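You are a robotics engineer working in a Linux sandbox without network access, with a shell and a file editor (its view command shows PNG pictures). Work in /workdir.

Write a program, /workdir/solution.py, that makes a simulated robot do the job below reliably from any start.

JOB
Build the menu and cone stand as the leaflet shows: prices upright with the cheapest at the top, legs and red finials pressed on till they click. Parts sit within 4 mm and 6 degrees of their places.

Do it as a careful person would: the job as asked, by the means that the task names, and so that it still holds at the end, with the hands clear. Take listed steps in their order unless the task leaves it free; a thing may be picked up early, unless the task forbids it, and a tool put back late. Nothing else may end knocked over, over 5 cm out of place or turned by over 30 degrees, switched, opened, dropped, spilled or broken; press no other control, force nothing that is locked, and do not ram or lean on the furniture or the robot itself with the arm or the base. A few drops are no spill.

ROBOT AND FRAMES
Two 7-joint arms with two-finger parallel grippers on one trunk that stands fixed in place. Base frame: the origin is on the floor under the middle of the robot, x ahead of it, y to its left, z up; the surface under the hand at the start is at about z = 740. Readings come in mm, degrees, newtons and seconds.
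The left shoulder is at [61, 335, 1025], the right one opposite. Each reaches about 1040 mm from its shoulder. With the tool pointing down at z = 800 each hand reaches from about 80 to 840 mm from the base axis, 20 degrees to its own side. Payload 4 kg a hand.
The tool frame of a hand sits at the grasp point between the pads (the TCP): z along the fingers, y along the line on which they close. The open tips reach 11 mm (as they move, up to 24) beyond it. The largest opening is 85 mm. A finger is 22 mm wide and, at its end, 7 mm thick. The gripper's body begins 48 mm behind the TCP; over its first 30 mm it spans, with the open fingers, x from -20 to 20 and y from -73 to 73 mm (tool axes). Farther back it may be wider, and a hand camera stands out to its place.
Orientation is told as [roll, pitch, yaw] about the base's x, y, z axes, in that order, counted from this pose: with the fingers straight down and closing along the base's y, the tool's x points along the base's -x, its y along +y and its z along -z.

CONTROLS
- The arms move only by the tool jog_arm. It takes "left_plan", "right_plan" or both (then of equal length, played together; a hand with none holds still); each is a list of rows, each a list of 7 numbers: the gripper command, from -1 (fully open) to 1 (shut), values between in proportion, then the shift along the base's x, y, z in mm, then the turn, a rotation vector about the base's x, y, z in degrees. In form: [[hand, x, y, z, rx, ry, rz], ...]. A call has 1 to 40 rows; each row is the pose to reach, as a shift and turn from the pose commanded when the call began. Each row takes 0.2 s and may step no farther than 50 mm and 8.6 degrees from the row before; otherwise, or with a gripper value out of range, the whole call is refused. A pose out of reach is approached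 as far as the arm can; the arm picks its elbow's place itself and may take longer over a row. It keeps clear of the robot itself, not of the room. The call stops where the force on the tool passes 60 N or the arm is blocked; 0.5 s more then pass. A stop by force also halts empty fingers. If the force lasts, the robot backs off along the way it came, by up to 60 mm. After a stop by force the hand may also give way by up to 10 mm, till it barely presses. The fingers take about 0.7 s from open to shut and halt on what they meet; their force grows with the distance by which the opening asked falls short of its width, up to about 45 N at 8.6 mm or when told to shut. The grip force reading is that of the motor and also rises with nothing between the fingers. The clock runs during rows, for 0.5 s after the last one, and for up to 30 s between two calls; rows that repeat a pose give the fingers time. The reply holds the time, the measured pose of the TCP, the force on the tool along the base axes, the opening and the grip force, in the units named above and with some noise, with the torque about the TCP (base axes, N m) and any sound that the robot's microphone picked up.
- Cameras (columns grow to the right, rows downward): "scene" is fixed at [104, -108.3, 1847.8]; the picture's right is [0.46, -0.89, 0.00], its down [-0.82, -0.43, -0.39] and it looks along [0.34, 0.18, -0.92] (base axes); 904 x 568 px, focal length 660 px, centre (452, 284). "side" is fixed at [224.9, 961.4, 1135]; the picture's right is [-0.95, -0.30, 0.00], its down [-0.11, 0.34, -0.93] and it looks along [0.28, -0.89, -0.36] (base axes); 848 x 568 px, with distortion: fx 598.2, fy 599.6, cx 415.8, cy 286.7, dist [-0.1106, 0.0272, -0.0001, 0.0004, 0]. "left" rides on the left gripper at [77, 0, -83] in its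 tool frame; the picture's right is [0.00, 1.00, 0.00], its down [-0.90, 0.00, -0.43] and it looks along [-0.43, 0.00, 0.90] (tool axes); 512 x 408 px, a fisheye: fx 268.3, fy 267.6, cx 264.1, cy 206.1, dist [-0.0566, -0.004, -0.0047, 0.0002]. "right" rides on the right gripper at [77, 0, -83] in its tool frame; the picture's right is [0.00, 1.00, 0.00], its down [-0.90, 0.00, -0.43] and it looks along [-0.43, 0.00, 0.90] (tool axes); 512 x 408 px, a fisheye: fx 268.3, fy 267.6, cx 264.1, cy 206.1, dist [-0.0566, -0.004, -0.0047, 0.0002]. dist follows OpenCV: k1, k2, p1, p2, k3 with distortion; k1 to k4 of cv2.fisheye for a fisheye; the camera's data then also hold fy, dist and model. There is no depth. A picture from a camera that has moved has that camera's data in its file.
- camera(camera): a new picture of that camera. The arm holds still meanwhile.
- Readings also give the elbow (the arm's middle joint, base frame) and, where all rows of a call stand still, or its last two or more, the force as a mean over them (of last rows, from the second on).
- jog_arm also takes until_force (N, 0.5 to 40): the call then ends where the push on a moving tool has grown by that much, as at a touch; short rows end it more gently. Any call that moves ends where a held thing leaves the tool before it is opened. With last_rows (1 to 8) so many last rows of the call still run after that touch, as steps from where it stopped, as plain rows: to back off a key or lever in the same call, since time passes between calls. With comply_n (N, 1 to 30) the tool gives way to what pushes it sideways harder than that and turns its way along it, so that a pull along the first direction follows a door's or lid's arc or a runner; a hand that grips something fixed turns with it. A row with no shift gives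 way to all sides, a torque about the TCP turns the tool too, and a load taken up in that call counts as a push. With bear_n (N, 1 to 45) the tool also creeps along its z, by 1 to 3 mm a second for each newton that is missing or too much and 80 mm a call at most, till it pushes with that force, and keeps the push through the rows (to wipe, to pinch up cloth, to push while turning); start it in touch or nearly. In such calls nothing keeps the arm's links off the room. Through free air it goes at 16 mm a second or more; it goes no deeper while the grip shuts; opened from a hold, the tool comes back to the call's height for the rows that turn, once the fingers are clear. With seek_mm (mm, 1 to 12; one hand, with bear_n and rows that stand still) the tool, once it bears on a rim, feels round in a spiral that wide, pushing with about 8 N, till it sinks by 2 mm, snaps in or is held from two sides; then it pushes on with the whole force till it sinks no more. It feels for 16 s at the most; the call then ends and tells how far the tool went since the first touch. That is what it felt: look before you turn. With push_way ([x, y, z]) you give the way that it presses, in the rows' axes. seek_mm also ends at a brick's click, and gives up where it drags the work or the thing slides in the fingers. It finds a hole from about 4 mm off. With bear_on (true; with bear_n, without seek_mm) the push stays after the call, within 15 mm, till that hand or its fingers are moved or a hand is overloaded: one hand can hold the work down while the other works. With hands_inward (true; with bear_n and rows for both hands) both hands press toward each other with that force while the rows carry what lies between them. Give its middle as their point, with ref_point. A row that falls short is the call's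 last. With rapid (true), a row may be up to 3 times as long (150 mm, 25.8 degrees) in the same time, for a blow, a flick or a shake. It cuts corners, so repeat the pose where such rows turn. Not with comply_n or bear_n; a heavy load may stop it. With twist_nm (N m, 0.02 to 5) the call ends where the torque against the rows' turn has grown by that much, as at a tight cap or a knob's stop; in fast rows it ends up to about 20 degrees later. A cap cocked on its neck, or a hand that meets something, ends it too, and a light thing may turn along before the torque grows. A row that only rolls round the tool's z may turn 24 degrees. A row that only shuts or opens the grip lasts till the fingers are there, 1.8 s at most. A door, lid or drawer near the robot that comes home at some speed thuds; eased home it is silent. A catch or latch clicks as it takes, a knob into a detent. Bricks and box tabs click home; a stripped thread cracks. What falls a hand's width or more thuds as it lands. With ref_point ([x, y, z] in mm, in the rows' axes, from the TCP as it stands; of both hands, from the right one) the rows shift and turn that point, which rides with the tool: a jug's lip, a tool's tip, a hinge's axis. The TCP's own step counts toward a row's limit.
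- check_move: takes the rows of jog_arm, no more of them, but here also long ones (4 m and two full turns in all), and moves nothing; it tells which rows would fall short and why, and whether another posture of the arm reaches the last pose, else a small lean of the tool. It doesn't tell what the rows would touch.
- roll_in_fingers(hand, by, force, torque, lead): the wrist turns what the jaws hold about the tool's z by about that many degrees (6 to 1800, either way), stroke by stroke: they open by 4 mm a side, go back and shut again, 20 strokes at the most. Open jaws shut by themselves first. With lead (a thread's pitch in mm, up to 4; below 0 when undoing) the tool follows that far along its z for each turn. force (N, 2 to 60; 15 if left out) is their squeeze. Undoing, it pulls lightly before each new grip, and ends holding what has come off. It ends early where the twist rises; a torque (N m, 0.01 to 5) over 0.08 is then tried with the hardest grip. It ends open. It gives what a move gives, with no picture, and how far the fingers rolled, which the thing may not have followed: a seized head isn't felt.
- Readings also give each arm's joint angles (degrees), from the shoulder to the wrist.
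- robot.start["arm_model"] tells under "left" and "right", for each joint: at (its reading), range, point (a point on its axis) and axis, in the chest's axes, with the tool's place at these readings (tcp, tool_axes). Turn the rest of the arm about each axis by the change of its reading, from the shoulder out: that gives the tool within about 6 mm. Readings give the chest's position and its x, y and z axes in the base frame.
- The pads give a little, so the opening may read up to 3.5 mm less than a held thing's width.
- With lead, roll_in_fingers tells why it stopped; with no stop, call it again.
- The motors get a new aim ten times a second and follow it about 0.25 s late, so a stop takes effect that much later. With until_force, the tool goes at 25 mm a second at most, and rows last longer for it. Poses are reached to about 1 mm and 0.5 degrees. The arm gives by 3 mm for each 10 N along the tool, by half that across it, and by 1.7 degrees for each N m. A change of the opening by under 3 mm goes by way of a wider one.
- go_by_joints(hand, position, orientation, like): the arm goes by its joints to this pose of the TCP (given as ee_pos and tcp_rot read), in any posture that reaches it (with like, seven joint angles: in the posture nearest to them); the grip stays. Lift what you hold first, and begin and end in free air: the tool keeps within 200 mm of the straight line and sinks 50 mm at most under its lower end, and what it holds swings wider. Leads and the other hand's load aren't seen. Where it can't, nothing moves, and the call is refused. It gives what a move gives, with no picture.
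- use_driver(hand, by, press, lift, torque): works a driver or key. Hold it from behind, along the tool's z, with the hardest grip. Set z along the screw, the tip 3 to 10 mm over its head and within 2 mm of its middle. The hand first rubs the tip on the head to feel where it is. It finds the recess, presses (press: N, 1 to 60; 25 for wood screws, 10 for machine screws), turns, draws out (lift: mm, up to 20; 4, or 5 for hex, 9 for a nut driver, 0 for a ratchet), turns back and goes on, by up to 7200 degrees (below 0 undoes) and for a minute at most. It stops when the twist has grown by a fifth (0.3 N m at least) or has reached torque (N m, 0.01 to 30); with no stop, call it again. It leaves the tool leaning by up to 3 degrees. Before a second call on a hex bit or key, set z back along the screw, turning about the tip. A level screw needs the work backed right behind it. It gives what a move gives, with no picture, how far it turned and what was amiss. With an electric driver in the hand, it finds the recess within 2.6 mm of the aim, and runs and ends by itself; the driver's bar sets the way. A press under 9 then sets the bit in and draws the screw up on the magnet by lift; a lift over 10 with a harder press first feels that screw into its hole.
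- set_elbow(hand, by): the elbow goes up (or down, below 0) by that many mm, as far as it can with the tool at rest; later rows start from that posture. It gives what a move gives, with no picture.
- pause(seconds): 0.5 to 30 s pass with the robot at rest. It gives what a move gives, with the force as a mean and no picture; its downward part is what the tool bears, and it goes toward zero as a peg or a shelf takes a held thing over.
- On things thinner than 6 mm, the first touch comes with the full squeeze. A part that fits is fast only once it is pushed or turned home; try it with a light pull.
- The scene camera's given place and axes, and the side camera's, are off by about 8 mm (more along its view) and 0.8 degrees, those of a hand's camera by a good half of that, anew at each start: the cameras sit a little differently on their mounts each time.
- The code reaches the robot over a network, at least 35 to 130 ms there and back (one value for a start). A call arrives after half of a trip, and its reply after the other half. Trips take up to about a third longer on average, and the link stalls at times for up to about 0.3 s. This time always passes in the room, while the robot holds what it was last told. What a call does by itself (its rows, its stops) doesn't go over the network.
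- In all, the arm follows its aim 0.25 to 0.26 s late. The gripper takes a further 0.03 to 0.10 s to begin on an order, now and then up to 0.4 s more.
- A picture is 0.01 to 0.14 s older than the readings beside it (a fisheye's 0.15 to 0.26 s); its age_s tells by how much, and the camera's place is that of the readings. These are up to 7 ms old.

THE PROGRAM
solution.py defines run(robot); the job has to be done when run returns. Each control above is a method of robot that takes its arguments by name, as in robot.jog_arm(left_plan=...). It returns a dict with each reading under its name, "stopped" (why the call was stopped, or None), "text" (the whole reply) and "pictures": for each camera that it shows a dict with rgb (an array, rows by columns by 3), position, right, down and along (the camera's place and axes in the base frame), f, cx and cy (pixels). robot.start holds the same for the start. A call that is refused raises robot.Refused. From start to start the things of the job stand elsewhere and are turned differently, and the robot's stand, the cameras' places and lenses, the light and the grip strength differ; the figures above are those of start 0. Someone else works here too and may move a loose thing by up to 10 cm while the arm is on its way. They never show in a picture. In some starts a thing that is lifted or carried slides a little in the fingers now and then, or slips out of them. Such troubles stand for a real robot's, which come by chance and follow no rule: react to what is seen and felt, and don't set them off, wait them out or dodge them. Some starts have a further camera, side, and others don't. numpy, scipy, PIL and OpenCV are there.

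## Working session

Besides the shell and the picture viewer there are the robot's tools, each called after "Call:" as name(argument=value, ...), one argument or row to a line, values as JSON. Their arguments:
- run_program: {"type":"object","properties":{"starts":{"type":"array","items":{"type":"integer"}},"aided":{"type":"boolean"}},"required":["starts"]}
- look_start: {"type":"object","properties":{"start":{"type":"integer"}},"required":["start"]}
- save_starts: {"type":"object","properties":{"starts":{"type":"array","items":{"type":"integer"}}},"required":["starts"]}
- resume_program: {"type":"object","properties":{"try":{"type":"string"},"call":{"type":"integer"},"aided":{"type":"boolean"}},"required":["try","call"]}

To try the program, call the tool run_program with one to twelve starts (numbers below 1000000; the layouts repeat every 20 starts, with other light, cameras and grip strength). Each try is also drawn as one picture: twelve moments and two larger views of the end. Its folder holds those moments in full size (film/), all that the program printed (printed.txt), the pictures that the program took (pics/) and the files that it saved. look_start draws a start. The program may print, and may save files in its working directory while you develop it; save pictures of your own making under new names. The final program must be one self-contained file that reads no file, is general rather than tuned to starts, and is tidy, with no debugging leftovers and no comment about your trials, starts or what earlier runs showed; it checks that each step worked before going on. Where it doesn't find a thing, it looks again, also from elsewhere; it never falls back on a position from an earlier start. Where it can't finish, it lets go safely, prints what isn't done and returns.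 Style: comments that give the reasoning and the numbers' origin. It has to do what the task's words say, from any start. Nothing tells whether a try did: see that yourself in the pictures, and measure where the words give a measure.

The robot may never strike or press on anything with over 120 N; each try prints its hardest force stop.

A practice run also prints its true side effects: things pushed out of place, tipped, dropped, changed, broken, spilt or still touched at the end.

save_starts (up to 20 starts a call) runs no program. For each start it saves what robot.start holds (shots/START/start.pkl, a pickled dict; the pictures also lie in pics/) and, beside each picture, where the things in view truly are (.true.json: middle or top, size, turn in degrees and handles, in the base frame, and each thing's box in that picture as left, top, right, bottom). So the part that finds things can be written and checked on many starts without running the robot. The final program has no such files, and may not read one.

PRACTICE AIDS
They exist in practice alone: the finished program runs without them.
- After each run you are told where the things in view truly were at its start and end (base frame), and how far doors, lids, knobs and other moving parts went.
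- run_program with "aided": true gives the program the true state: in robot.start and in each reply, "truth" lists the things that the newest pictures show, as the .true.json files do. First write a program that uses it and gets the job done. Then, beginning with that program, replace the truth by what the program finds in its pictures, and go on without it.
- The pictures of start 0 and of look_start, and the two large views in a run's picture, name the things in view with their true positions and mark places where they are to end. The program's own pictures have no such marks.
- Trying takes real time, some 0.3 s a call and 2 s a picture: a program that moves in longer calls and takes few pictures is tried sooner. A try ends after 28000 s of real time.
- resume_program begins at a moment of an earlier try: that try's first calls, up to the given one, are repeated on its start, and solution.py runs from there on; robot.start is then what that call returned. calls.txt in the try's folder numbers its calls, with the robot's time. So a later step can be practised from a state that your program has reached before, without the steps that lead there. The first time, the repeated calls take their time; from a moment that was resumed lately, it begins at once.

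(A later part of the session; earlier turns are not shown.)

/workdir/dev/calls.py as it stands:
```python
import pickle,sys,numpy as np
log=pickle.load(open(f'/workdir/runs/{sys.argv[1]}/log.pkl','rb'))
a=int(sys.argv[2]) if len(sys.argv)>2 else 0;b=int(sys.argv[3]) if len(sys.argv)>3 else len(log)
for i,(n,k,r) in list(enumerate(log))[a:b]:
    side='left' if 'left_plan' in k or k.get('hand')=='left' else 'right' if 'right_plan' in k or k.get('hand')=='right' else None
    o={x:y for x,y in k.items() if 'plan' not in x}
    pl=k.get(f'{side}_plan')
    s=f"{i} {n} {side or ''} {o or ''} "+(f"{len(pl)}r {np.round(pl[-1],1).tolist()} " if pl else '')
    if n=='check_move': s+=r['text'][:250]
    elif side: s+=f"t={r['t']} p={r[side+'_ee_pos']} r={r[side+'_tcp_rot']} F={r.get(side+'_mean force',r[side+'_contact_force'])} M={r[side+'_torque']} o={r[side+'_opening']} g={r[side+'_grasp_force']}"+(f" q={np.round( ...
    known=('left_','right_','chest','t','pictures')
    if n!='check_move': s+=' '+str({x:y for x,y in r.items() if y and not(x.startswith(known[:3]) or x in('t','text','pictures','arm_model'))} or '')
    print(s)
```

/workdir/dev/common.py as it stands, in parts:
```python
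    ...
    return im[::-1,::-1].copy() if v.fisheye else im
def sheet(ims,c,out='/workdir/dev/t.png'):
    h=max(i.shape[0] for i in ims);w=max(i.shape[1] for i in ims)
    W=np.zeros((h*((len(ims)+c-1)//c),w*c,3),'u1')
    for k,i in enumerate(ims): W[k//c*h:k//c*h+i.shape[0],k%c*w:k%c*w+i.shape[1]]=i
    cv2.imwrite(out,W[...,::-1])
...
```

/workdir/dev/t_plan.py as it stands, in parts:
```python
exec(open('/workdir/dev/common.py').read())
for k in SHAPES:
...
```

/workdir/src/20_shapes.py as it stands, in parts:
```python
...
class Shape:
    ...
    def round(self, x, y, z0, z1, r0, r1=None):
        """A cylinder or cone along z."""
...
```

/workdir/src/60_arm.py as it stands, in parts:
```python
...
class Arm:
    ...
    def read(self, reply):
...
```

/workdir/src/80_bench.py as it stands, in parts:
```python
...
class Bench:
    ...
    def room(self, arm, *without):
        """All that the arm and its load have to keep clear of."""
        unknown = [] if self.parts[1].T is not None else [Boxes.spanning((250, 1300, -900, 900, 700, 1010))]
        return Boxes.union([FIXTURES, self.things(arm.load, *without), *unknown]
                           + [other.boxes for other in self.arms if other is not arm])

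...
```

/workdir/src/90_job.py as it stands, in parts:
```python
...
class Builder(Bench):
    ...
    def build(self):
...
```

View /workdir/runs/008_start3/film.png

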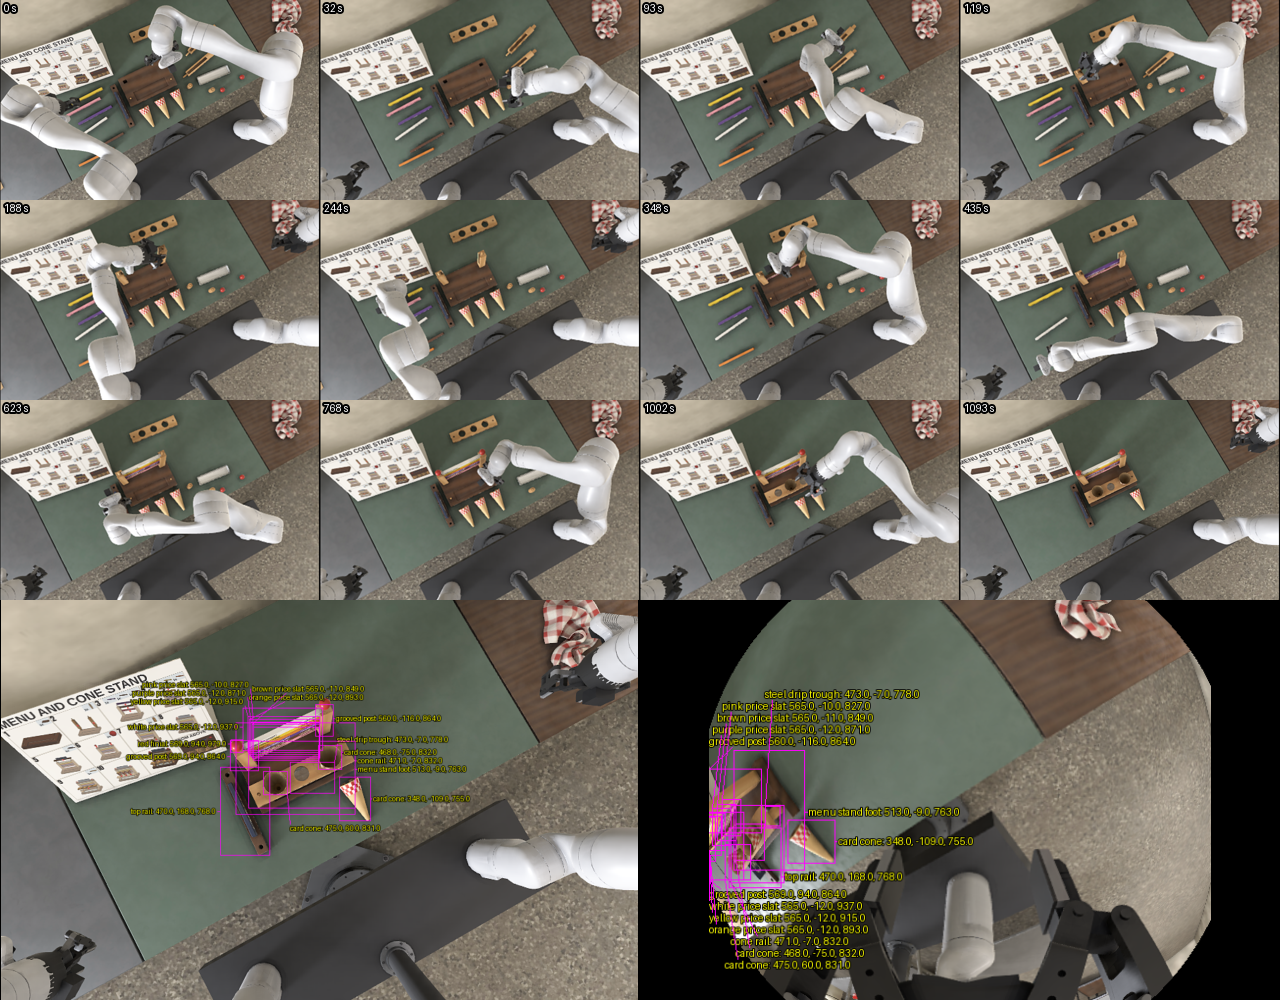

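```bash
cd /workdir; cut -c1-150 runs/008_start0/printed.txt | head -70
```

```text
[54] == post right 0.0 [ 91.5   0.  108.3] 45
[82] aligned 0.49 height 30.1 entry 26.0
[83] lowered True 2.0 [0.3 0.4 0.6]
[86] seek 2.4 [-0.8 -1.2  6.9] None
[87] lowered True 2.3 [-0.4 -1.4  2.1]
[88] pressed True 2.4 [-0.1 -1.8  1. ]
[89] pressed True 2.3 [-0.4 -0.9  0.5]
[90] pressed True 2.2 [-0.9 -1.2  1.3]
[93] final 2.0 [ 0.1 -2.4 -3. ]
[97] check True [ 0.8  0.6  2.2  0.2  0.  -0.6] 0.77 217
[97] == post left 0.6 [ 91.5   0.  108.3] 45
[127] aligned 0.4 height 30.3 entry 26.0
[128] lowered True 1.6 [-0.4  0.   0.5]
[129] pressed True 1.5 [-0.5  0.3  0.5]
[130] pressed True 1.4 [-0.6 -0.9  0.4]
[131] pressed True 1.3 [-0.5 -0.2 -0.7]
[134] final 1.6 [ 0.6 -1.9 -0.3]
[138] check True [ 0.8  0.5  1.8  0.1 -0.1  0.1] 0.84 221
[138] == pink slat left 0.0 [-13.7   0.   26.8] 16
[165] aligned 0.79 height 137.5 entry 133.4
[166] lowered True -1.7 [-0.5  0.3  0.9]
[168] final -2.3 [-0.6 -0.4  0.4]
[172] check True [ 1.5 -0.6  0.  -0.5  0.6 -0. ] 0.91 122
[172] == brown slat left 0.0 [-13.7   0.   26.8] 16
[198] aligned 0.58 height 115.0 entry 111.4
[199] lowered True 4.8 [ 0.9 -1.1  0.1]
[202] seek 4.0 [-0.7  0.7  7.6] None
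[203] lowered True 4.1 [1.4 0.5 2.1]
[205] final 6.2 [1.5 0.1 0.3]
[209] check False [-0.7  1.   0.  -0.4 -0.7  0. ] 0.59 130
[209] == purple slat left 0.0 [-5.   0.  29.3] 16
[234] aligned 0.51 height 93.8 entry 89.4
[235] lowered True 0.7 [0.4 0.5 1.5]
[237] final 2.5 [ 0.2 -0.8  2.2]
[241] check True [-0.9 -0.2  1.3 -1.   0.8 -0.4] 0.81 157
[241] == orange slat left 0.1 [-15.6   0.   25.7] 24
[267] aligned 0.33 height 71.9 entry 67.4
[268] lowered True -0.2 [-0.5 -0.4  1.7]
[270] final -1.4 [-0.5 -0.4  1.5]
[274] check True [ 0.9 -0.2 -0.2 -0.3 -0.8 -0.2] 0.9 155
[274] == yellow slat left 0.0 [-7.4  0.  29.3] 24
[300] aligned 0.37 height 50.2 entry 45.400000000000006
[301] lowered True 1.6 [-1.   1.1  1.7]
[303] final 2.1 [-0.6  0.4  2.5]
[307] check True [ 0.3 -0.8  2.6 -0.9  0.3 -0.1] 0.92 177
[307] == white slat left 0.0 [-7.4  0.  29.3] 24
[333] aligned 1.03 height 27.1 entry 23.400000000000006
[334] lowered True 5.1 [-0.1 -0.4  1.6]
[337] seek 1.2 [-0.6  0.7  7.5] None
[339] final 1.1 [-1.4  1.5  8.1]
[343] check True [-0.4 -0.3  3.2  0.4 -0.7 -0.1] 0.94 190
[343] == top rail right 0.1 [-29.2   0.   47. ] 24
[371] aligned 0.56 height 34.1 entry 30.4
[372] lowered True 1.3 [-0.4  1.1  0.1]
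[374] final 1.1 [ 0.3 -0.3  0.1]
[378] check True [ 0.3  0.3 -0.1  0.4 -0.4  0.1] 0.73 223
[378] == finial right 0.0 [-2.5  0.  27.6] 8
[400] aligned 0.11 height 18.7 entry 14.899999999999999
[401] lowered True 3.3 [-0.7  0.7  0.1]
[402] pressed True 3.2 [ 1.1 -0.2  0.7]
[403] pressed True 2.2 [ 0.2 -0.1 -1.6]
[404] pressed True 1.9 [-0.3  0.5 -0.5]
[407] final 2.9 [ 0.2  0.1 -0.5]
[411] check True [ 0.4  0.3  0.2 -0.1  0.1 -0. ] 0.82 37
[411] == finial left 0.1 [-2.5  0.  27.6] 8
[434] aligned 0.27 height 19.5 entry 14.899999999999999
[435] lowered True 3.2 [-0.1  0.3  1.4]
[436] pressed True 3.3 [1.1 0.6 0.4]
[437] pressed True 3.0 [-0.7 -0.1  1.2]
[438] pressed True 2.2 [-0.2  0.2  0.3]
```

```bash
cd /workdir && grep -v "^\[.*\(aligned\|pressed\|lowered\)" runs/008_start3/printed.txt | cut -c1-130 | head -52; python3 - <<'EOF'
import pickle,collections
for run in ('008_start0','008_start3'):
    log=pickle.load(open(f'/workdir/runs/{run}/log.pkl','rb'))
    keys=collections.Counter(k for n,kw,r in log for k in r)
    print({k:v for k,v in keys.items() if not k.startswith(('left_','right_'))})
    for i,(n,kw,r) in enumerate(log):
        for k in r:
            if 'sound' in k or 'heard' in k or 'mic' in k: print(run,i,n,k,r[k])
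EOF
```

```text
[55] == post right 0.0 [ 91.5   0.  108.3] 45
[88] seek 1.6 [-0.6 -1.   6.2] None
[94] final 2.2 [ 0.9 -0.9 -0.3]
[98] check True [ 0.6  0.   1.9 -0.   0.2  0.2] 0.75 221
[98] == post left 0.1 [ 91.5   0.  108.3] 45
[132] seek 2.0 [-0.9  0.6  6.2] None
[139] final 2.1 [-0.8 -0.6  0.2]
[143] check True [ 0.6 -0.8  2.   0.   0.2  0.1] 0.85 219
[143] == pink slat left 0.0 [-13.7   0.   26.8] 16
[173] final -1.3 [-0.1 -0.1  0.1]
[177] check True [-0.1 -0.   0.7  0.8 -0.5  0.4] 0.88 127
[177] == brown slat right 0.1 [-13.7   0.   26.8] 16
[209] seek 3.7 [ 0.9 -1.3  7.6] None
[212] final 3.6 [ 0.7 -0.6  1. ]
[216] check False [-0.2 -1.3 -0.2 -0.3 -0.3  0.1] 0.44 134
[216] == purple slat left 0.0 [-5.   0.  29.3] 16
[246] seek 4.6 [-0.5  0.7  7.6] None
[249] final 4.8 [-0.7  0.3  1.5]
[253] check False [-0.5  0.3  1.6  1.6 -0.3 -0.1] 0.78 146
[253] == orange slat right 0.2 [-15.6   0.   25.7] 24
[284] final -1.2 [-0.1  0.2  1.3]
[288] check True [ 1.7  1.   0.1  1.2  0.7 -0.5] 0.9 150
[288] == yellow slat left 0.0 [-7.4  0.  29.3] 24
[316] seek 2.8 [-0.6  0.8  7.6] None
[319] final 3.1 [-1.3 -1.   2.9]
[323] check False [-0.3 -1.3  2.4 -1.4  0.4  0. ] 0.91 159
[323] == white slat left 0.0 [-7.4  0.  29.3] 24
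[353] seek 2.9 [-0.5  0.8  7.5] None
[356] final 3.6 [-0.5  1.1  2.5]
[360] check False [-0.2 -0.4  3.1  0.4 -0.1  0.1] 0.92 107
[360] == top rail right 0.1 [-29.2   0.   47. ] 24
[375] SETBACK the right arm finds no way
[377] == finial right 0.2 [-4.9  0.  28.3] 16
[411] final 2.3 [1.1 0.2 0.1]
[415] check True [ 1.7  0.1 -1.  -0.   0.4  0. ] 0.76 37
[415] == finial left 0.2 [-4.9  0.  28.3] 16
[449] final 0.8 [ 0.5  0.1 -0.3]
[453] check True [ 1.3  0.2  0.8 -0.   0.3 -0. ] 0.75 37
[453] == leg right 0.0 [-5.7  0.  49. ] 8
[481] seek -2.0 [-0.6 -2.1  4. ] stopped in row 3 (right hand): it sank and bears again, or is held from two sides; the commanded 
[487] final -2.0 [-0.1 -0.1  0.3]
[491] check True [-1.1 -0.1 -1.4 -0.   3.4 -0. ] 0.77 72
[491] == leg left 0.1 [-5.7  0.  49. ] 8
[521] final -0.9 [1.3 2.3 0.3]
[525] check True [-0.7 -0.2  2.4 -0.1 -0.1 -0. ] 0.78 88
[525] == trough right 0.0 [-7.4  0.  33.7] 24
[559] seek 3.4 [-0.8 -0.4  7. ] None
[562] final 4.4 [-2.8  1.3  0.3]
[566] check False [ 0.   2.1  4.2 -0.8  0.1 -0.1] 0.95 123
[566] == cone rail right 0.8 [-9.3  0.  24.2] 40
[596] seek 2.4 [-0.3 -1.   5.5] stopped in row 3 (right hand): it sank and bears again, or is held from two sides; the commanded p
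[599] final 2.5 [-0.4 -0.3 -0.2]
{'stopped': 648, 'text': 648, 't': 460, 'chest position': 460, 'chest axes': 460, 'pictures': 648, 'arm_model': 1, "left joints allow a turn about the tool's z of": 186, "right joints allow a turn about the tool's z of": 134, 'every row is in reach': 57, 'taken': 131, 'stopped in row 16 (right hand)': 1, 'the right tool went since the first touch': 3, 'stopped in row 5 (right hand)': 4, 'stopped in row 6 (right hand)': 4, 'stopped in row 7 (right hand)': 3, 'stopped in row 8 (right hand)': 1, 'stopped in row 16 (left hand)': 1, 'stopped in row 6 (left hand)': 5, 'stopped in row 8 (left hand)': 1, 'stopped in row 7 (left hand)': 3, 'stopped in row 31 (left hand)': 1, 'stopped in row 26 (left hand)': 1, 'the left tool went since the first touch': 3, 'stopped in row 4 (left hand)': 1, 'stopped in row 22 (left hand)': 1, 'stopped in row 18 (left hand)': 1, 'stopped in row 13 (left hand)': 2, 'stopped in row 10 (right hand)': 2, 'heard': 4, 'stopped in row 10 (left hand)': 1, 'stopped in row 3 (right hand)': 2, 'stopped in row 4 (right hand)': 2, 'stopped in row 3 (left hand)': 1, 'stopped in row 5 (left hand)': 1, 'stopped in row 17 (right hand)': 1}
008_start0 401 jog_arm heard snap
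008_start0 435 jog_arm heard snap
008_start0 473 jog_arm heard snap
008_start0 512 jog_arm heard snap
{'stopped': 697, 'text': 697, 't': 494, 'chest position': 494, 'chest axes': 494, 'pictures': 697, 'arm_model': 1, "left joints allow a turn about the tool's z of": 142, "right joints allow a turn about the tool's z of": 202, 'every row is in reach': 61, 'taken': 142, 'stopped in row 5 (right hand)': 7, 'the right tool went since the first touch': 6, 'stopped in row 7 (right hand)': 5, 'stopped in row 6 (left hand)': 2, 'the left tool went since the first touch': 4, 'stopped in row 5 (left hand)': 6, 'stopped in row 7 (left hand)': 4, 'stopped in row 31 (left hand)': 1, 'stopped in row 26 (right hand)': 1, 'stopped in row 21 (left hand)': 1, 'stopped in row 4 (left hand)': 2, 'stopped in row 18 (right hand)': 3, 'stopped in row 13 (left hand)': 1, 'stopped in row 14 (left hand)': 1, 'heard': 4, 'stopped in row 10 (right hand)': 1, 'stopped in row 11 (left hand)': 2, 'stopped in row 3 (right hand)': 3, 'stopped in row 4 (right hand)': 3, 'stopped in row 6 (right hand)': 1, 'stopped in row 17 (right hand)': 1}
008_start3 405 jog_arm heard snap
008_start3 443 jog_arm heard snap
008_start3 481 jog_arm heard snap
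008_start3 515 jog_arm heard snap
```

```bash
cd /workdir && python3 dev/calls.py 008_start0 400 412 | cut -c1-330; python3 dev/calls.py 008_start0 469 480 | cut -c1-330; python3 - <<'EOF'
import pickle
log=pickle.load(open(f'/workdir/runs/008_start0/log.pkl','rb'))
print(log[473][2]['text']); print(log[404][2]['text'][:300])
EOF
```

```text
400 jog_arm right  2r [1.0, 0.2, -0.9, -6.6, 0.0, 0.2, -0.1] t=609.1 p=[567.3, -88.4, 1008.3] r=[0.2, 8.0, -94.8] F=[0.4, 0.5, -0.5] M=[-0.02, -0.03, -0.02] o=24.1 g=45.1 {"right joints allow a turn about the tool's z of": [260.0, -150.0]}
401 jog_arm right {'until_force': 5} 12r [1.0, 0.0, 0.0, -24.7, 0.0, 0.0, 0.0] t=611.7 p=[567.1, -88.1, 992.9] r=[0.0, 8.0, -94.8] F=[-0.7, 0.7, 0.1] M=[-0.02, 0.1, 0.02] o=24.1 g=45.0 {'stopped': "stopped in row 10 (right hand): the force on the tool changed by as much as was asked; the commanded pose now lies on the row's line
402 jog_arm right {'until_force': 10} 10r [1.0, 0.0, 0.0, -20.0, 0.0, 0.0, 0.0] t=613.3 p=[567.9, -88.0, 992.8] r=[0.3, 8.2, -94.7] F=[1.1, -0.2, 0.7] M=[-0.02, 0.06, 0.04] o=24.1 g=44.6 {'stopped': "stopped in row 5 (right hand): the force on the tool changed by as much as was asked; the commanded pose now lies on the row's lin
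403 jog_arm right {'until_force': 15} 10r [1.0, 0.0, 0.0, -20.0, 0.0, 0.0, 0.0] t=615.2 p=[568.8, -87.6, 991.8] r=[0.0, 8.0, -94.5] F=[0.2, -0.1, -1.6] M=[-0.04, 0.0, 0.02] o=24.1 g=45.0 {'stopped': "stopped in row 7 (right hand): the force on the tool changed by as much as was asked; the commanded pose now lies on the row's lin
404 jog_arm right {'until_force': 15} 10r [1.0, 0.0, 0.0, -20.0, 0.0, 0.0, 0.0] t=617.2 p=[568.4, -87.8, 991.5] r=[0.2, 8.2, -94.3] F=[-0.3, 0.5, -0.5] M=[0.0, -0.06, 0.02] o=24.1 g=44.7 {'stopped': "stopped in row 7 (right hand): the force on the tool changed by as much as was asked; the commanded pose now lies on the row's lin
405 jog_arm right  3r [1.0, 0.0, 0.0, -0.1, 0.0, 0.0, 0.0] t=618.3 p=[567.6, -88.0, 991.3] r=[0.0, 7.9, -94.8] F=[0.28, 0.42, -0.44] M=[0.02, -0.17, 0.02] o=24.1 g=44.8 {"right joints allow a turn about the tool's z of": [260.0, -150.0]}
406 pause  {'seconds': 0.5}  
407 camera  {'camera': 'right'}  
408 jog_arm right  3r [0.1, 0.0, 0.0, 0.0, 0.0, 0.0, 0.0] t=620.8 p=[567.6, -88.0, 991.3] r=[0.0, 7.9, -94.8] F=[0.23, 0.11, -0.11] M=[-0.01, 0.01, 0.0] o=38.2 g=0.0 {"right joints allow a turn about the tool's z of": [260.0, -150.0]}
409 jog_arm right  4r [0.1, 0.0, 0.0, 69.9, 0.0, 0.0, 0.0] t=622.2 p=[566.9, -89.5, 1062.1] r=[0.1, 8.0, -94.8] F=[0.5, 0.1, -0.5] M=[-0.02, 0.02, 0.0] o=38.2 g=0.0 {"right joints allow a turn about the tool's z of": [250.0, -140.0]}
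410 pause  {'seconds': 0.5}  
411 camera  {'camera': 'right'}  
469 jog_arm right  2r [1.0, 0.2, 0.3, -0.1, 0.1, -0.3, 0.1] t=707.9 p=[473.1, -90.1, 842.0] r=[0.1, 8.3, -79.6] F=[0.6, -0.4, -1.5] M=[-0.01, 0.0, 0.0] o=23.5 g=44.8 {"right joints allow a turn about the tool's z of": [300.0, -160.0]}
470 jog_arm right {'until_force': 5} 12r [1.0, 0.0, 0.0, -24.0, 0.0, 0.0, 0.0] t=709.8 p=[473.6, -89.5, 836.0] r=[0.1, 8.3, -79.6] F=[0.5, 0.0, -0.2] M=[0.03, 0.0, 0.01] o=23.5 g=44.6 {'stopped': "stopped in row 6 (right hand): the force on the tool changed by as much as was asked; the commanded pose now lies on the row's line, 
471 pause  {'seconds': 0.5}  
472 camera  {'camera': 'right'}  
473 jog_arm right {'bear_n': 10, 'seek_mm': 3, 'push_way': [0, 0, -1]} 3r [1.0, 0.0, 0.0, 0.0, 0.0, 0.0, 0.0] t=713.4 p=[473.4, -90.0, 825.3] r=[-0.1, 8.3, -79.7] F=[-1.27, -1.07, 4.99] M=[-0.02, -0.01, -0.01] o=23.5 g=44.7 {'stopped': 'stopped in row 3 (right hand): it sank and bears again, or is held from two sides; the comman
474 jog_arm right {'until_force': 10} 10r [1.0, 0.0, 0.0, -20.0, 0.0, 0.0, 0.0] t=714.8 p=[473.4, -90.0, 825.3] r=[-0.1, 8.3, -79.7] F=[0.5, -0.1, 0.5] M=[-0.02, -0.04, 0.0] o=23.5 g=44.8 {'stopped': "stopped in row 4 (right hand): the force on the tool changed by as much as was asked; the commanded pose now lies on the row's li
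475 jog_arm right {'until_force': 15} 10r [1.0, 0.0, 0.0, -20.0, 0.0, 0.0, 0.0] t=716.5 p=[473.4, -90.0, 825.3] r=[-0.1, 8.3, -79.7] F=[0.1, 0.4, 1.6] M=[0.03, -0.02, -0.02] o=23.5 g=45.7 {'stopped': "stopped in row 6 (right hand): the force on the tool changed by as much as was asked; the commanded pose now lies on the row's li
476 jog_arm right {'until_force': 15} 10r [1.0, 0.0, 0.0, -20.0, 0.0, 0.0, 0.0] t=718.2 p=[473.4, -90.0, 825.2] r=[-0.1, 8.3, -79.6] F=[-0.3, 0.6, 0.0] M=[-0.01, 0.02, 0.06] o=23.5 g=45.0 {'stopped': "stopped in row 5 (right hand): the force on the tool changed by as much as was asked; the commanded pose now lies on the row's li
477 jog_arm right  3r [1.0, 0.0, 0.0, 0.0, 0.0, 0.0, 0.0] t=719.3 p=[473.4, -90.1, 825.2] r=[-0.1, 8.4, -79.6] F=[-0.69, 1.19, -0.06] M=[0.05, 0.03, 0.0] o=23.5 g=45.5 {"right joints allow a turn about the tool's z of": [300.0, -160.0]}
478 pause  {'seconds': 0.5}  
479 camera  {'camera': 'right'}  
t: 713.4
left_ee_pos: [330.2, 519.4, 1080.4]
left_tcp_rot: [0.4, 0.1, -144.8]
left_contact_force: [-0.2, -0.2, -1.0]
left_mean force: [0.2, -0.05, -0.08]
left_torque: [-0.01, -0.02, 0.02]
left_opening: 39.3
left_grasp_force: 0.1
left_joint angles: [-18.3, 2.3, 18.2, 97.9, -1.1, 79.8, 1.5]
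left_elbow: [75.1, 340.4, 1446.0]
right_ee_pos: [473.4, -90.0, 825.3]
right_tcp_rot: [-0.1, 8.3, -79.7]
right_contact_force: [-0.8, 0.1, 0.2]
right_mean force: [-1.27, -1.07, 4.99]
right_torque: [-0.02, -0.01, -0.01]
right_opening: 23.5
right_grasp_force: 44.7
right_joint angles: [13.8, 38.2, -16.7, 100.0, 3.5, 40.8, 70.8]
right_elbow: [313.7, -275.7, 1356.7]
right joints allow a turn about the tool's z of: [300.0, -160.0]
the right tool went since the first touch: [-0.2, -0.4, -10.7]
chest position: [0.1, 0.1, 1024.8]
chest axes: [[1.0, 0.0, 0.0], [0.0, 1.0, 0.0], [0.0, 0.0, 1.0]]
heard: snap
stopped in row 3 (right hand): it sank and bears again, or is held from two sides; the commanded pose is now the measured one
t: 617.2
left_ee_pos: [329.2, 519.5, 1080.1]
left_tcp_rot: [-0.2, 0.3, -145.3]
left_contact_force: [0.2, -0.7, 0.7]
left_torque: [-0.02, 0.01, -0.01]
left_opening: 25.7
left_grasp_force: 0.0
left_joint angles: [-9.0, 2.0, 27.6, 98.4, -0.8, 79.6, 2.0]
left_elbow: [76.6, 339.5, 1446.5]
right_ee_pos: [
```

```bash
cd /workdir && cat > dev/calls.py <<'EOF'
import pickle,sys,numpy as np
log=pickle.load(open(f'/workdir/runs/{sys.argv[1]}/log.pkl','rb'))
a=int(sys.argv[2]) if len(sys.argv)>2 else 0;b=int(sys.argv[3]) if len(sys.argv)>3 else len(log)
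for i,(n,k,r) in list(enumerate(log))[a:b]:
    if n=='pause': continue
    side='left' if 'left_plan' in k or k.get('hand')=='left' else 'right' if 'right_plan' in k or k.get('hand')=='right' else None
    o={x:y for x,y in k.items() if 'plan' not in x and x not in('hand','push_way')}
    pl=k.get(f'{side}_plan')
    s=f"{i} {n[:3]} {(side or '')[:1]} {o or ''} "+(f"{len(pl)}r {np.round(pl[-1],1).tolist()} " if pl else '')
    if n=='check_move': s+=r['text'][:250].replace('\n',' ')
    elif side: s+=f"t={r['t']} p={r[side+'_ee_pos']} r={r[side+'_tcp_rot']} F={np.round(r.get(side+'_mean force',r[side+'_contact_force'])).tolist()} o={r[side+'_opening']} g={r[side+'_grasp_force']:.0f}"+(f" q={np.round(r[side+'_joint angles']).tolist()}" if len(sys.argv)>4 else '')
    if r.get('stopped'): s+=' '+r['stopped'].split('):')[-1].split(';')[0][:45]
    if r.get('heard'): s+=' HEARD '+str(r['heard'])
    print(s.replace(', ',',').replace('.0,',',').replace('.0]',']').replace("'",""))
EOF
python3 dev/calls.py 008_start0 565 647 | grep -v "che \|cam " | cut -c1-190 | awk 'NR>5' | head -48
```

```text
575 jog r {until_force: 6} 14r [-0.6,0,0,-30.3,0,0,0] t=866.0 p=[389.7,33.2,776.4] r=[0.1,27.5,0.4] F=[-0,-0,0] o=68.3 g=0
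576 jog r  3r [-0.1,0,0,0,0,0,0] t=867.6 p=[389.7,33.1,776.4] r=[0.1,27.5,0.4] F=[-0,0,-0] o=52.6 g=17
577 jog r  5r [-0.1,0,0,90,0,0,0] t=869.1 p=[390.6,34.3,867.2] r=[-0.1,27.7,0.3] F=[0,-0,0] o=52.6 g=17
581 jog r  40r [-0.1,57.7,-44.6,194.9,-127.7,137,-160.5] t=879.2 p=[447.9,-11,1062.6] r=[-3.7,-51.3,90.8] F=[0,-1,-0] o=52.6 g=17
582 jog r  5r [-0.1,35,25.6,-68.8,0.2,2.1,-2.1] t=880.8 p=[482.5,14.5,992] r=[0.5,-51.4,85.8] F=[-0,-0,1] o=52.6 g=17
585 jog r  5r [-0.1,-0.6,1.1,-44.1,0.1,-0.4,-0.6] t=883.7 p=[481.8,14.6,949.1] r=[-0.4,-51.4,85.6] F=[0,-1,-1] o=52.6 g=17
588 jog r  2r [-0.1,-0.3,1.2,-7.1,0.2,0.2,0.2] t=886.0 p=[481.1,17.1,941.6] r=[-0.3,-51.7,85.5] F=[0,-0,-1] o=52.6 g=17
589 jog r  2r [-0.1,0.3,-1,1.2,-0.3,0,0.2] t=886.9 p=[482.4,16.9,943.4] r=[-0.1,-51,85.9] F=[-1,0,0] o=52.6 g=17
590 jog r  2r [-0.1,-1,-0.8,-0.6,0.4,-0.1,-0.4] t=887.9 p=[481.4,14.8,942.4] r=[-0.3,-51.7,85.6] F=[1,-0,1] o=52.6 g=17
591 jog r  2r [-0.1,-0,1.3,0.4,-0.3,0,0.1] t=888.9 p=[480.4,17,943.5] r=[-0.3,-51.6,85.6] F=[0,-0,-0] o=52.6 g=17
592 jog r  2r [-0.1,1,-0.9,-0.7,-0.2,0,0.1] t=889.8 p=[481.8,16.7,942.5] r=[-0.1,-51,85.4] F=[-1,0,-0] o=52.6 g=17
593 jog r {until_force: 5} 18r [-0.1,0,0,-78.6,0,0,0] t=893.8 p=[481.6,16.3,876] r=[-0.1,-51,85.4] F=[-2,-1,-1] o=50.3 g=8  the force on the tool changed by as much as 
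596 jog r {bear_n: 10,seek_mm: 3} 3r [-0.1,0,0,0,0,0,0] t=896.8 p=[482,15.2,863.6] r=[0,-50.9,85.4] F=[0,-0,2] o=47.2 g=0  the held thing left the tool
597 jog r  3r [-0.6,0,0,0,0,0,0] t=898.3 p=[482,15.3,863.7] r=[-0.1,-50.9,85.4] F=[-0,-0,-0] o=68.3 g=0
598 jog r  5r [-0.6,0,0,100,0,0,0] t=900.0 p=[481.5,14.1,962.1] r=[0,-50.9,85.4] F=[-0,-1,0] o=67.9 g=0
600 jog r  22r [-0.6,-151.5,-534.1,117.9,-48.1,-22.6,55.5] t=909.2 p=[330.1,-518.6,1081.3] r=[-0.1,-0.1,144.9] F=[-0,1,-1] o=67.9 g=0
602 jog l  22r [-0.6,150.3,-478.5,-121.1,-38.4,16.4,62.7] t=914.6 p=[481.5,39,958.5] r=[-0.7,-39.8,-79.4] F=[0,-0,-0] o=68.3 g=0
605 jog l  4r [-0.6,1.4,-4.9,-54.6,-0.1,0.1,1.9] t=917.3 p=[482.7,34.8,904.4] r=[-0.8,-39.8,-77.1] F=[0,0,-0] o=68.3 g=0
608 jog l  4r [-0.6,-0.8,-1.3,-5.1,-0,-0,5.1] t=919.9 p=[480.9,33.4,899.1] r=[-0.8,-39.8,-72.1] F=[-0,0,-0] o=68.3 g=0
609 jog l  2r [-0.6,0.8,0.1,0.1,-0,-0.1,0.2] t=920.9 p=[482.4,33.4,898.6] r=[-0.9,-39.8,-71.5] F=[-1,0,-0] o=68.3 g=0
610 jog l {until_force: 6} 14r [-0.6,0,0,-29.4,0,0,0] t=924.2 p=[482.4,32.2,869.6] r=[-0.9,-39.7,-71.6] F=[0,-0,1] o=68.3 g=0
611 jog l  3r [-0.1,0,0,0,0,0,0] t=925.6 p=[482.4,32.3,869.8] r=[-0.8,-39.8,-71.6] F=[-0,-0,0] o=54.2 g=22
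612 jog l  5r [-0.1,0,0,90,0,0,0] t=927.1 p=[481.9,33.4,960.6] r=[-0.8,-39.7,-71.7] F=[-0,-0,0] o=54.2 g=21
616 jog l  13r [-0.1,4.7,78.2,39.1,-1,-0.8,-22.5] t=931.6 p=[487.2,111.6,1000.6] r=[0.3,-41.1,-94.7] F=[0,1,-0] o=54.2 g=22
619 jog l  5r [-0.1,0.8,-0.3,-45.9,0.3,0.1,-0] t=934.5 p=[487.3,110.8,953.1] r=[-0.1,-40.7,-94.5] F=[-0,-0,-0] o=54.2 g=22
622 jog l  2r [-0.1,0.5,-0,-5.2,-0.4,-0,0] t=936.8 p=[488.4,111.5,948] r=[0.4,-41.1,-94.8] F=[1,0,1] o=54.2 g=22
623 jog l  2r [-0.1,-0.5,-0.6,0.3,0,0.2,-0] t=937.8 p=[487.2,110.8,949.2] r=[0.4,-41.1,-94.9] F=[-0,0,1] o=54.2 g=22
624 jog l {until_force: 5} 18r [-0.1,0,0,-79.9,0,0,0] t=942.0 p=[487.8,110.9,869.4] r=[0.4,-41.1,-94.8] F=[0,0,0] o=54.2 g=22
627 jog l  3r [-0.6,0,0,0,0,0,0] t=944.5 p=[487.7,110.9,869.5] r=[-0.2,-41.4,-94.4] F=[-0,0,0] o=68.7 g=0
628 jog l  6r [-0.6,0,0,124,0,0,0] t=946.3 p=[487.3,110.8,994.2] r=[-0.2,-40.8,-94.7] F=[0,-1,0] o=68.7 g=0
632 jog l  12r [-0.6,-157.5,409.1,86.4,36.4,-21.3,-48] t=951.6 p=[330.4,520.2,1080.5] r=[0.2,-0.1,-145.1] F=[-0,1,-0] o=68.7 g=0
634 jog r  30r [-0.6,59.5,463.1,-214.8,46,12.6,203.1] t=958.3 p=[390.2,-55,866.6] r=[-15.8,20.4,-8.5] F=[0,1,-0] o=68.5 g=0
637 jog r  4r [-0.6,-0.9,-0.2,-55.5,-0,0,-0] t=961.0 p=[389.9,-56.6,811.5] r=[-15.8,20.5,-8.6] F=[0,0,-1] o=68.1 g=0
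640 jog r  2r [-0.6,-0.8,1.3,-5.5,-0,0,0.1] t=963.1 p=[389,-54.3,806] r=[-15.7,20.4,-8.6] F=[0,0,-0] o=68.6 g=0
641 jog r {until_force: 6} 14r [-0.6,0,0,-29.5,0,0,0] t=966.5 p=[388.3,-54.5,776.7] r=[-15.8,20.4,-8.6] F=[-1,-0,0] o=68.6 g=0
642 jog r  3r [-0.1,0,0,0,0,0,0] t=967.9 p=[388.4,-54.5,776.8] r=[-15.8,20.5,-8.6] F=[0,0,0] o=50.8 g=12
643 jog r  5r [-0.1,0,0,90,0,0,0] t=970.2 p=[387.9,-54.2,866.7] r=[-15.8,20.7,-8.7] F=[-1,-1,0] o=47.2 g=0  the held thing left the tool
644 jog r  3r [-0.6,0,0,0,0,0,0] t=971.8 p=[387.9,-54.2,866.7] r=[-15.8,20.7,-8.7] F=[-0,0,0] o=68.2 g=0
645 jog r  5r [-0.6,0,0,100,0,0,0] t=973.3 p=[387.8,-54.3,967.2] r=[-15.7,20.6,-8.7] F=[-0,0,-1] o=68.2 g=0
```

```bash
cd /workdir && cat > dev/pics.py <<'EOF'
import pickle,sys,numpy as np,cv2
# pics.py run cols scale calls...
log=pickle.load(open(f'/workdir/runs/{sys.argv[1]}/log.pkl','rb'));c=int(sys.argv[2]);s=float(sys.argv[3]);ims=[]
for a in sys.argv[4:]:
    lo,_,hi=a.partition('-')
    for i in range(int(lo),int(hi or lo)+1):
        for cam,p in log[i][2]['pictures'].items():
            im=p['rgb'] if 'rgb' in p else cv2.imdecode(p['jpg'],1)
            if cam in('left','right'): im=im[::-1,::-1]
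            im=cv2.resize(im,None,fx=s,fy=s,interpolation=cv2.INTER_CUBIC if s>1 else cv2.INTER_AREA)
            cv2.putText(im,f'{i} {cam}',(4,14),0,.5,(255,255,0));ims.append(im)
h=max(i.shape[0] for i in ims);w=max(i.shape[1] for i in ims)
W=np.zeros((h*((len(ims)+c-1)//c),w*c,3),'u1')
for k,i in enumerate(ims): W[k//c*h:k//c*h+i.shape[0],k%c*w:k%c*w+i.shape[1]]=i
cv2.imwrite('/workdir/dev/t.png',W[...,::-1])
EOF
python3 dev/pics.py 008_start0 3 1 572 579 587 595 639 630; python3 dev/calls.py 008_start0 562 565 q| cut -c1-400;  python3 dev/calls.py 008_start3 372 377 q| cut -c1-400
```

```text
563 cam  {camera: right} 
564 jog r  3r [-0.6,0,0,0,0,0,0] t=850.1 p=[478.8,18.2,864.4] r=[-0.4,24.1,-91.5] F=[0,-0,-0] o=70.7 g=0 q=[17,37,-16,98,-19,36,74]
372 jog r  3r [1,0,0,0,0,0,0] t=618.4 p=[474.4,168.2,794.4] r=[0.2,23.7,177.5] F=[0,-0,0] o=12.1 g=38 q=[52,55,-14,75,46,49,-92]
373 jog r  5r [1,0,0,90,0,0,0] t=619.9 p=[474.5,167.7,885] r=[0.2,23.7,177.4] F=[0,0,-0] o=12.1 g=38 q=[50,48,-19,71,42,59,-86]
375 cam  {camera: right} 
376 jog r  3r [0.4,0,0,0,0,0,0] t=623.1 p=[474.5,167.7,884.8] r=[0.3,23.7,177.4] F=[0,-0,-0] o=24.0 g=0 q=[51,48,-19,71,42,59,-86]
```

View /workdir/dev/t.png

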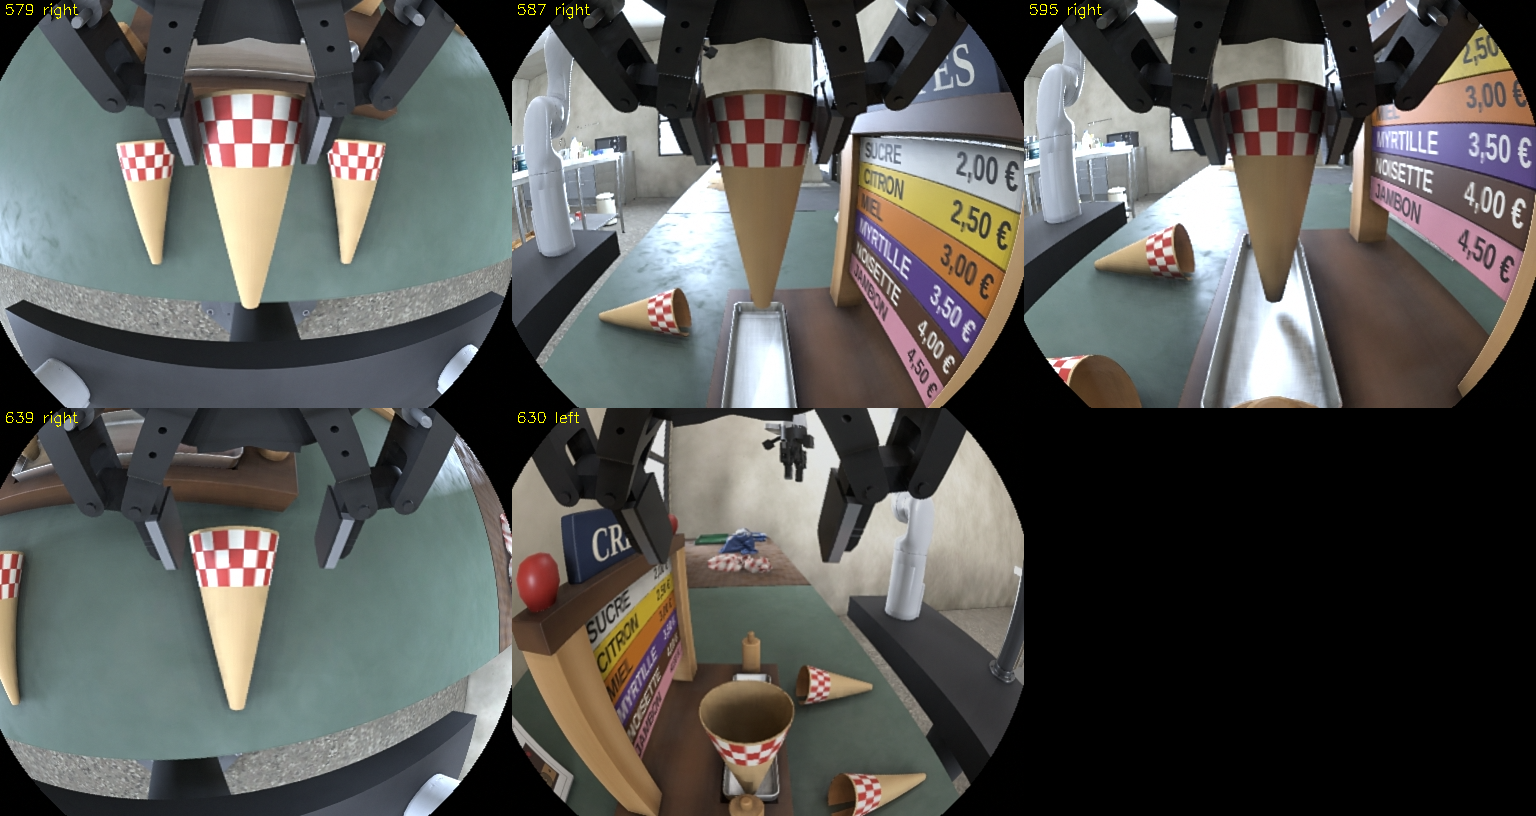

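```bash
cd /workdir && cat >> dev/common.py <<'EOF'

class Replay:
    """feeds a log back to the program"""
    class Refused(Exception): pass
    class Diverged(BaseException): pass
    def __init__(s,run):
        s.log=pickle.load(open(f'/workdir/runs/{run}/log.pkl','rb'));s.start=s.log[0][2];s.n=0
    def __getattr__(s,name):
        def g(**kw):
            s.n+=1
            if s.n>=len(s.log): raise s.Diverged('end')
            n,k,r=s.log[s.n]
            if n!=name or set(k)!=set(kw): raise s.Diverged((s.n,n,name))
            if 'refused' in r: raise s.Refused(r['refused'])
            r=dict(r);r['pictures']={c:{**p,'rgb':cv2.imdecode(p['jpg'],1)} for c,p in r['pictures'].items()}
            return r
        return g
EOF
cat > dev/t_rep.py <<'EOF'
exec(open('/workdir/dev/common.py').read())
import copy
run_=sys.argv[1]
R=Replay(run_)
def note(*a): pass
snaps=[]
def snap(b,tag,**k):
    snaps.append(dict(n=R.n,tag=tag,parts=[(p.name,p.T,p.seat,p.gripped) for p in b.parts],arms=[(a.T,a.q,a.opening,a.asked,b.parts.index(a.load) if a.load else None,a.hold,a.mount.change.copy()) for a in b.arms],**k))
_mh=Bench.measure_hold
def mh(b,arm,view):
    snap(b,'hold',side=arm.side);g=_mh(b,arm,view)
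    return g
Bench.measure_hold=mh
_tr=Arm.travel
def tr(arm,T,room,then=()):
    try: return _tr(arm,T,room,then)
    except Setback: snap(B,'noway',side=arm.side,T=T,room=(room.centres,room.axes,room.halves));raise
Arm.travel=tr
_pic=Arm.picture
def pic(arm):
    v=_pic(arm);snap(B,'pic',side=arm.side);return v
Arm.picture=pic
B=Builder(R)
try:B.build()
except Replay.Diverged as e:print('diverged',e)
pickle.dump(snaps,open(f'/workdir/dev/snaps_{run_}.pkl','wb'));print(R.n,len(snaps))
EOF
(time python3 dev/t_rep.py 008_start0) 2>&1 | grep -v "^$\|sys" & (time python3 dev/t_rep.py 008_start3) 2>&1 | grep -v "^$\|sys"; wait
```

```text
647 202
real	1m36.955s
user	1m24.738s
696 221
real	1m39.588s
user	1m26.845s
```

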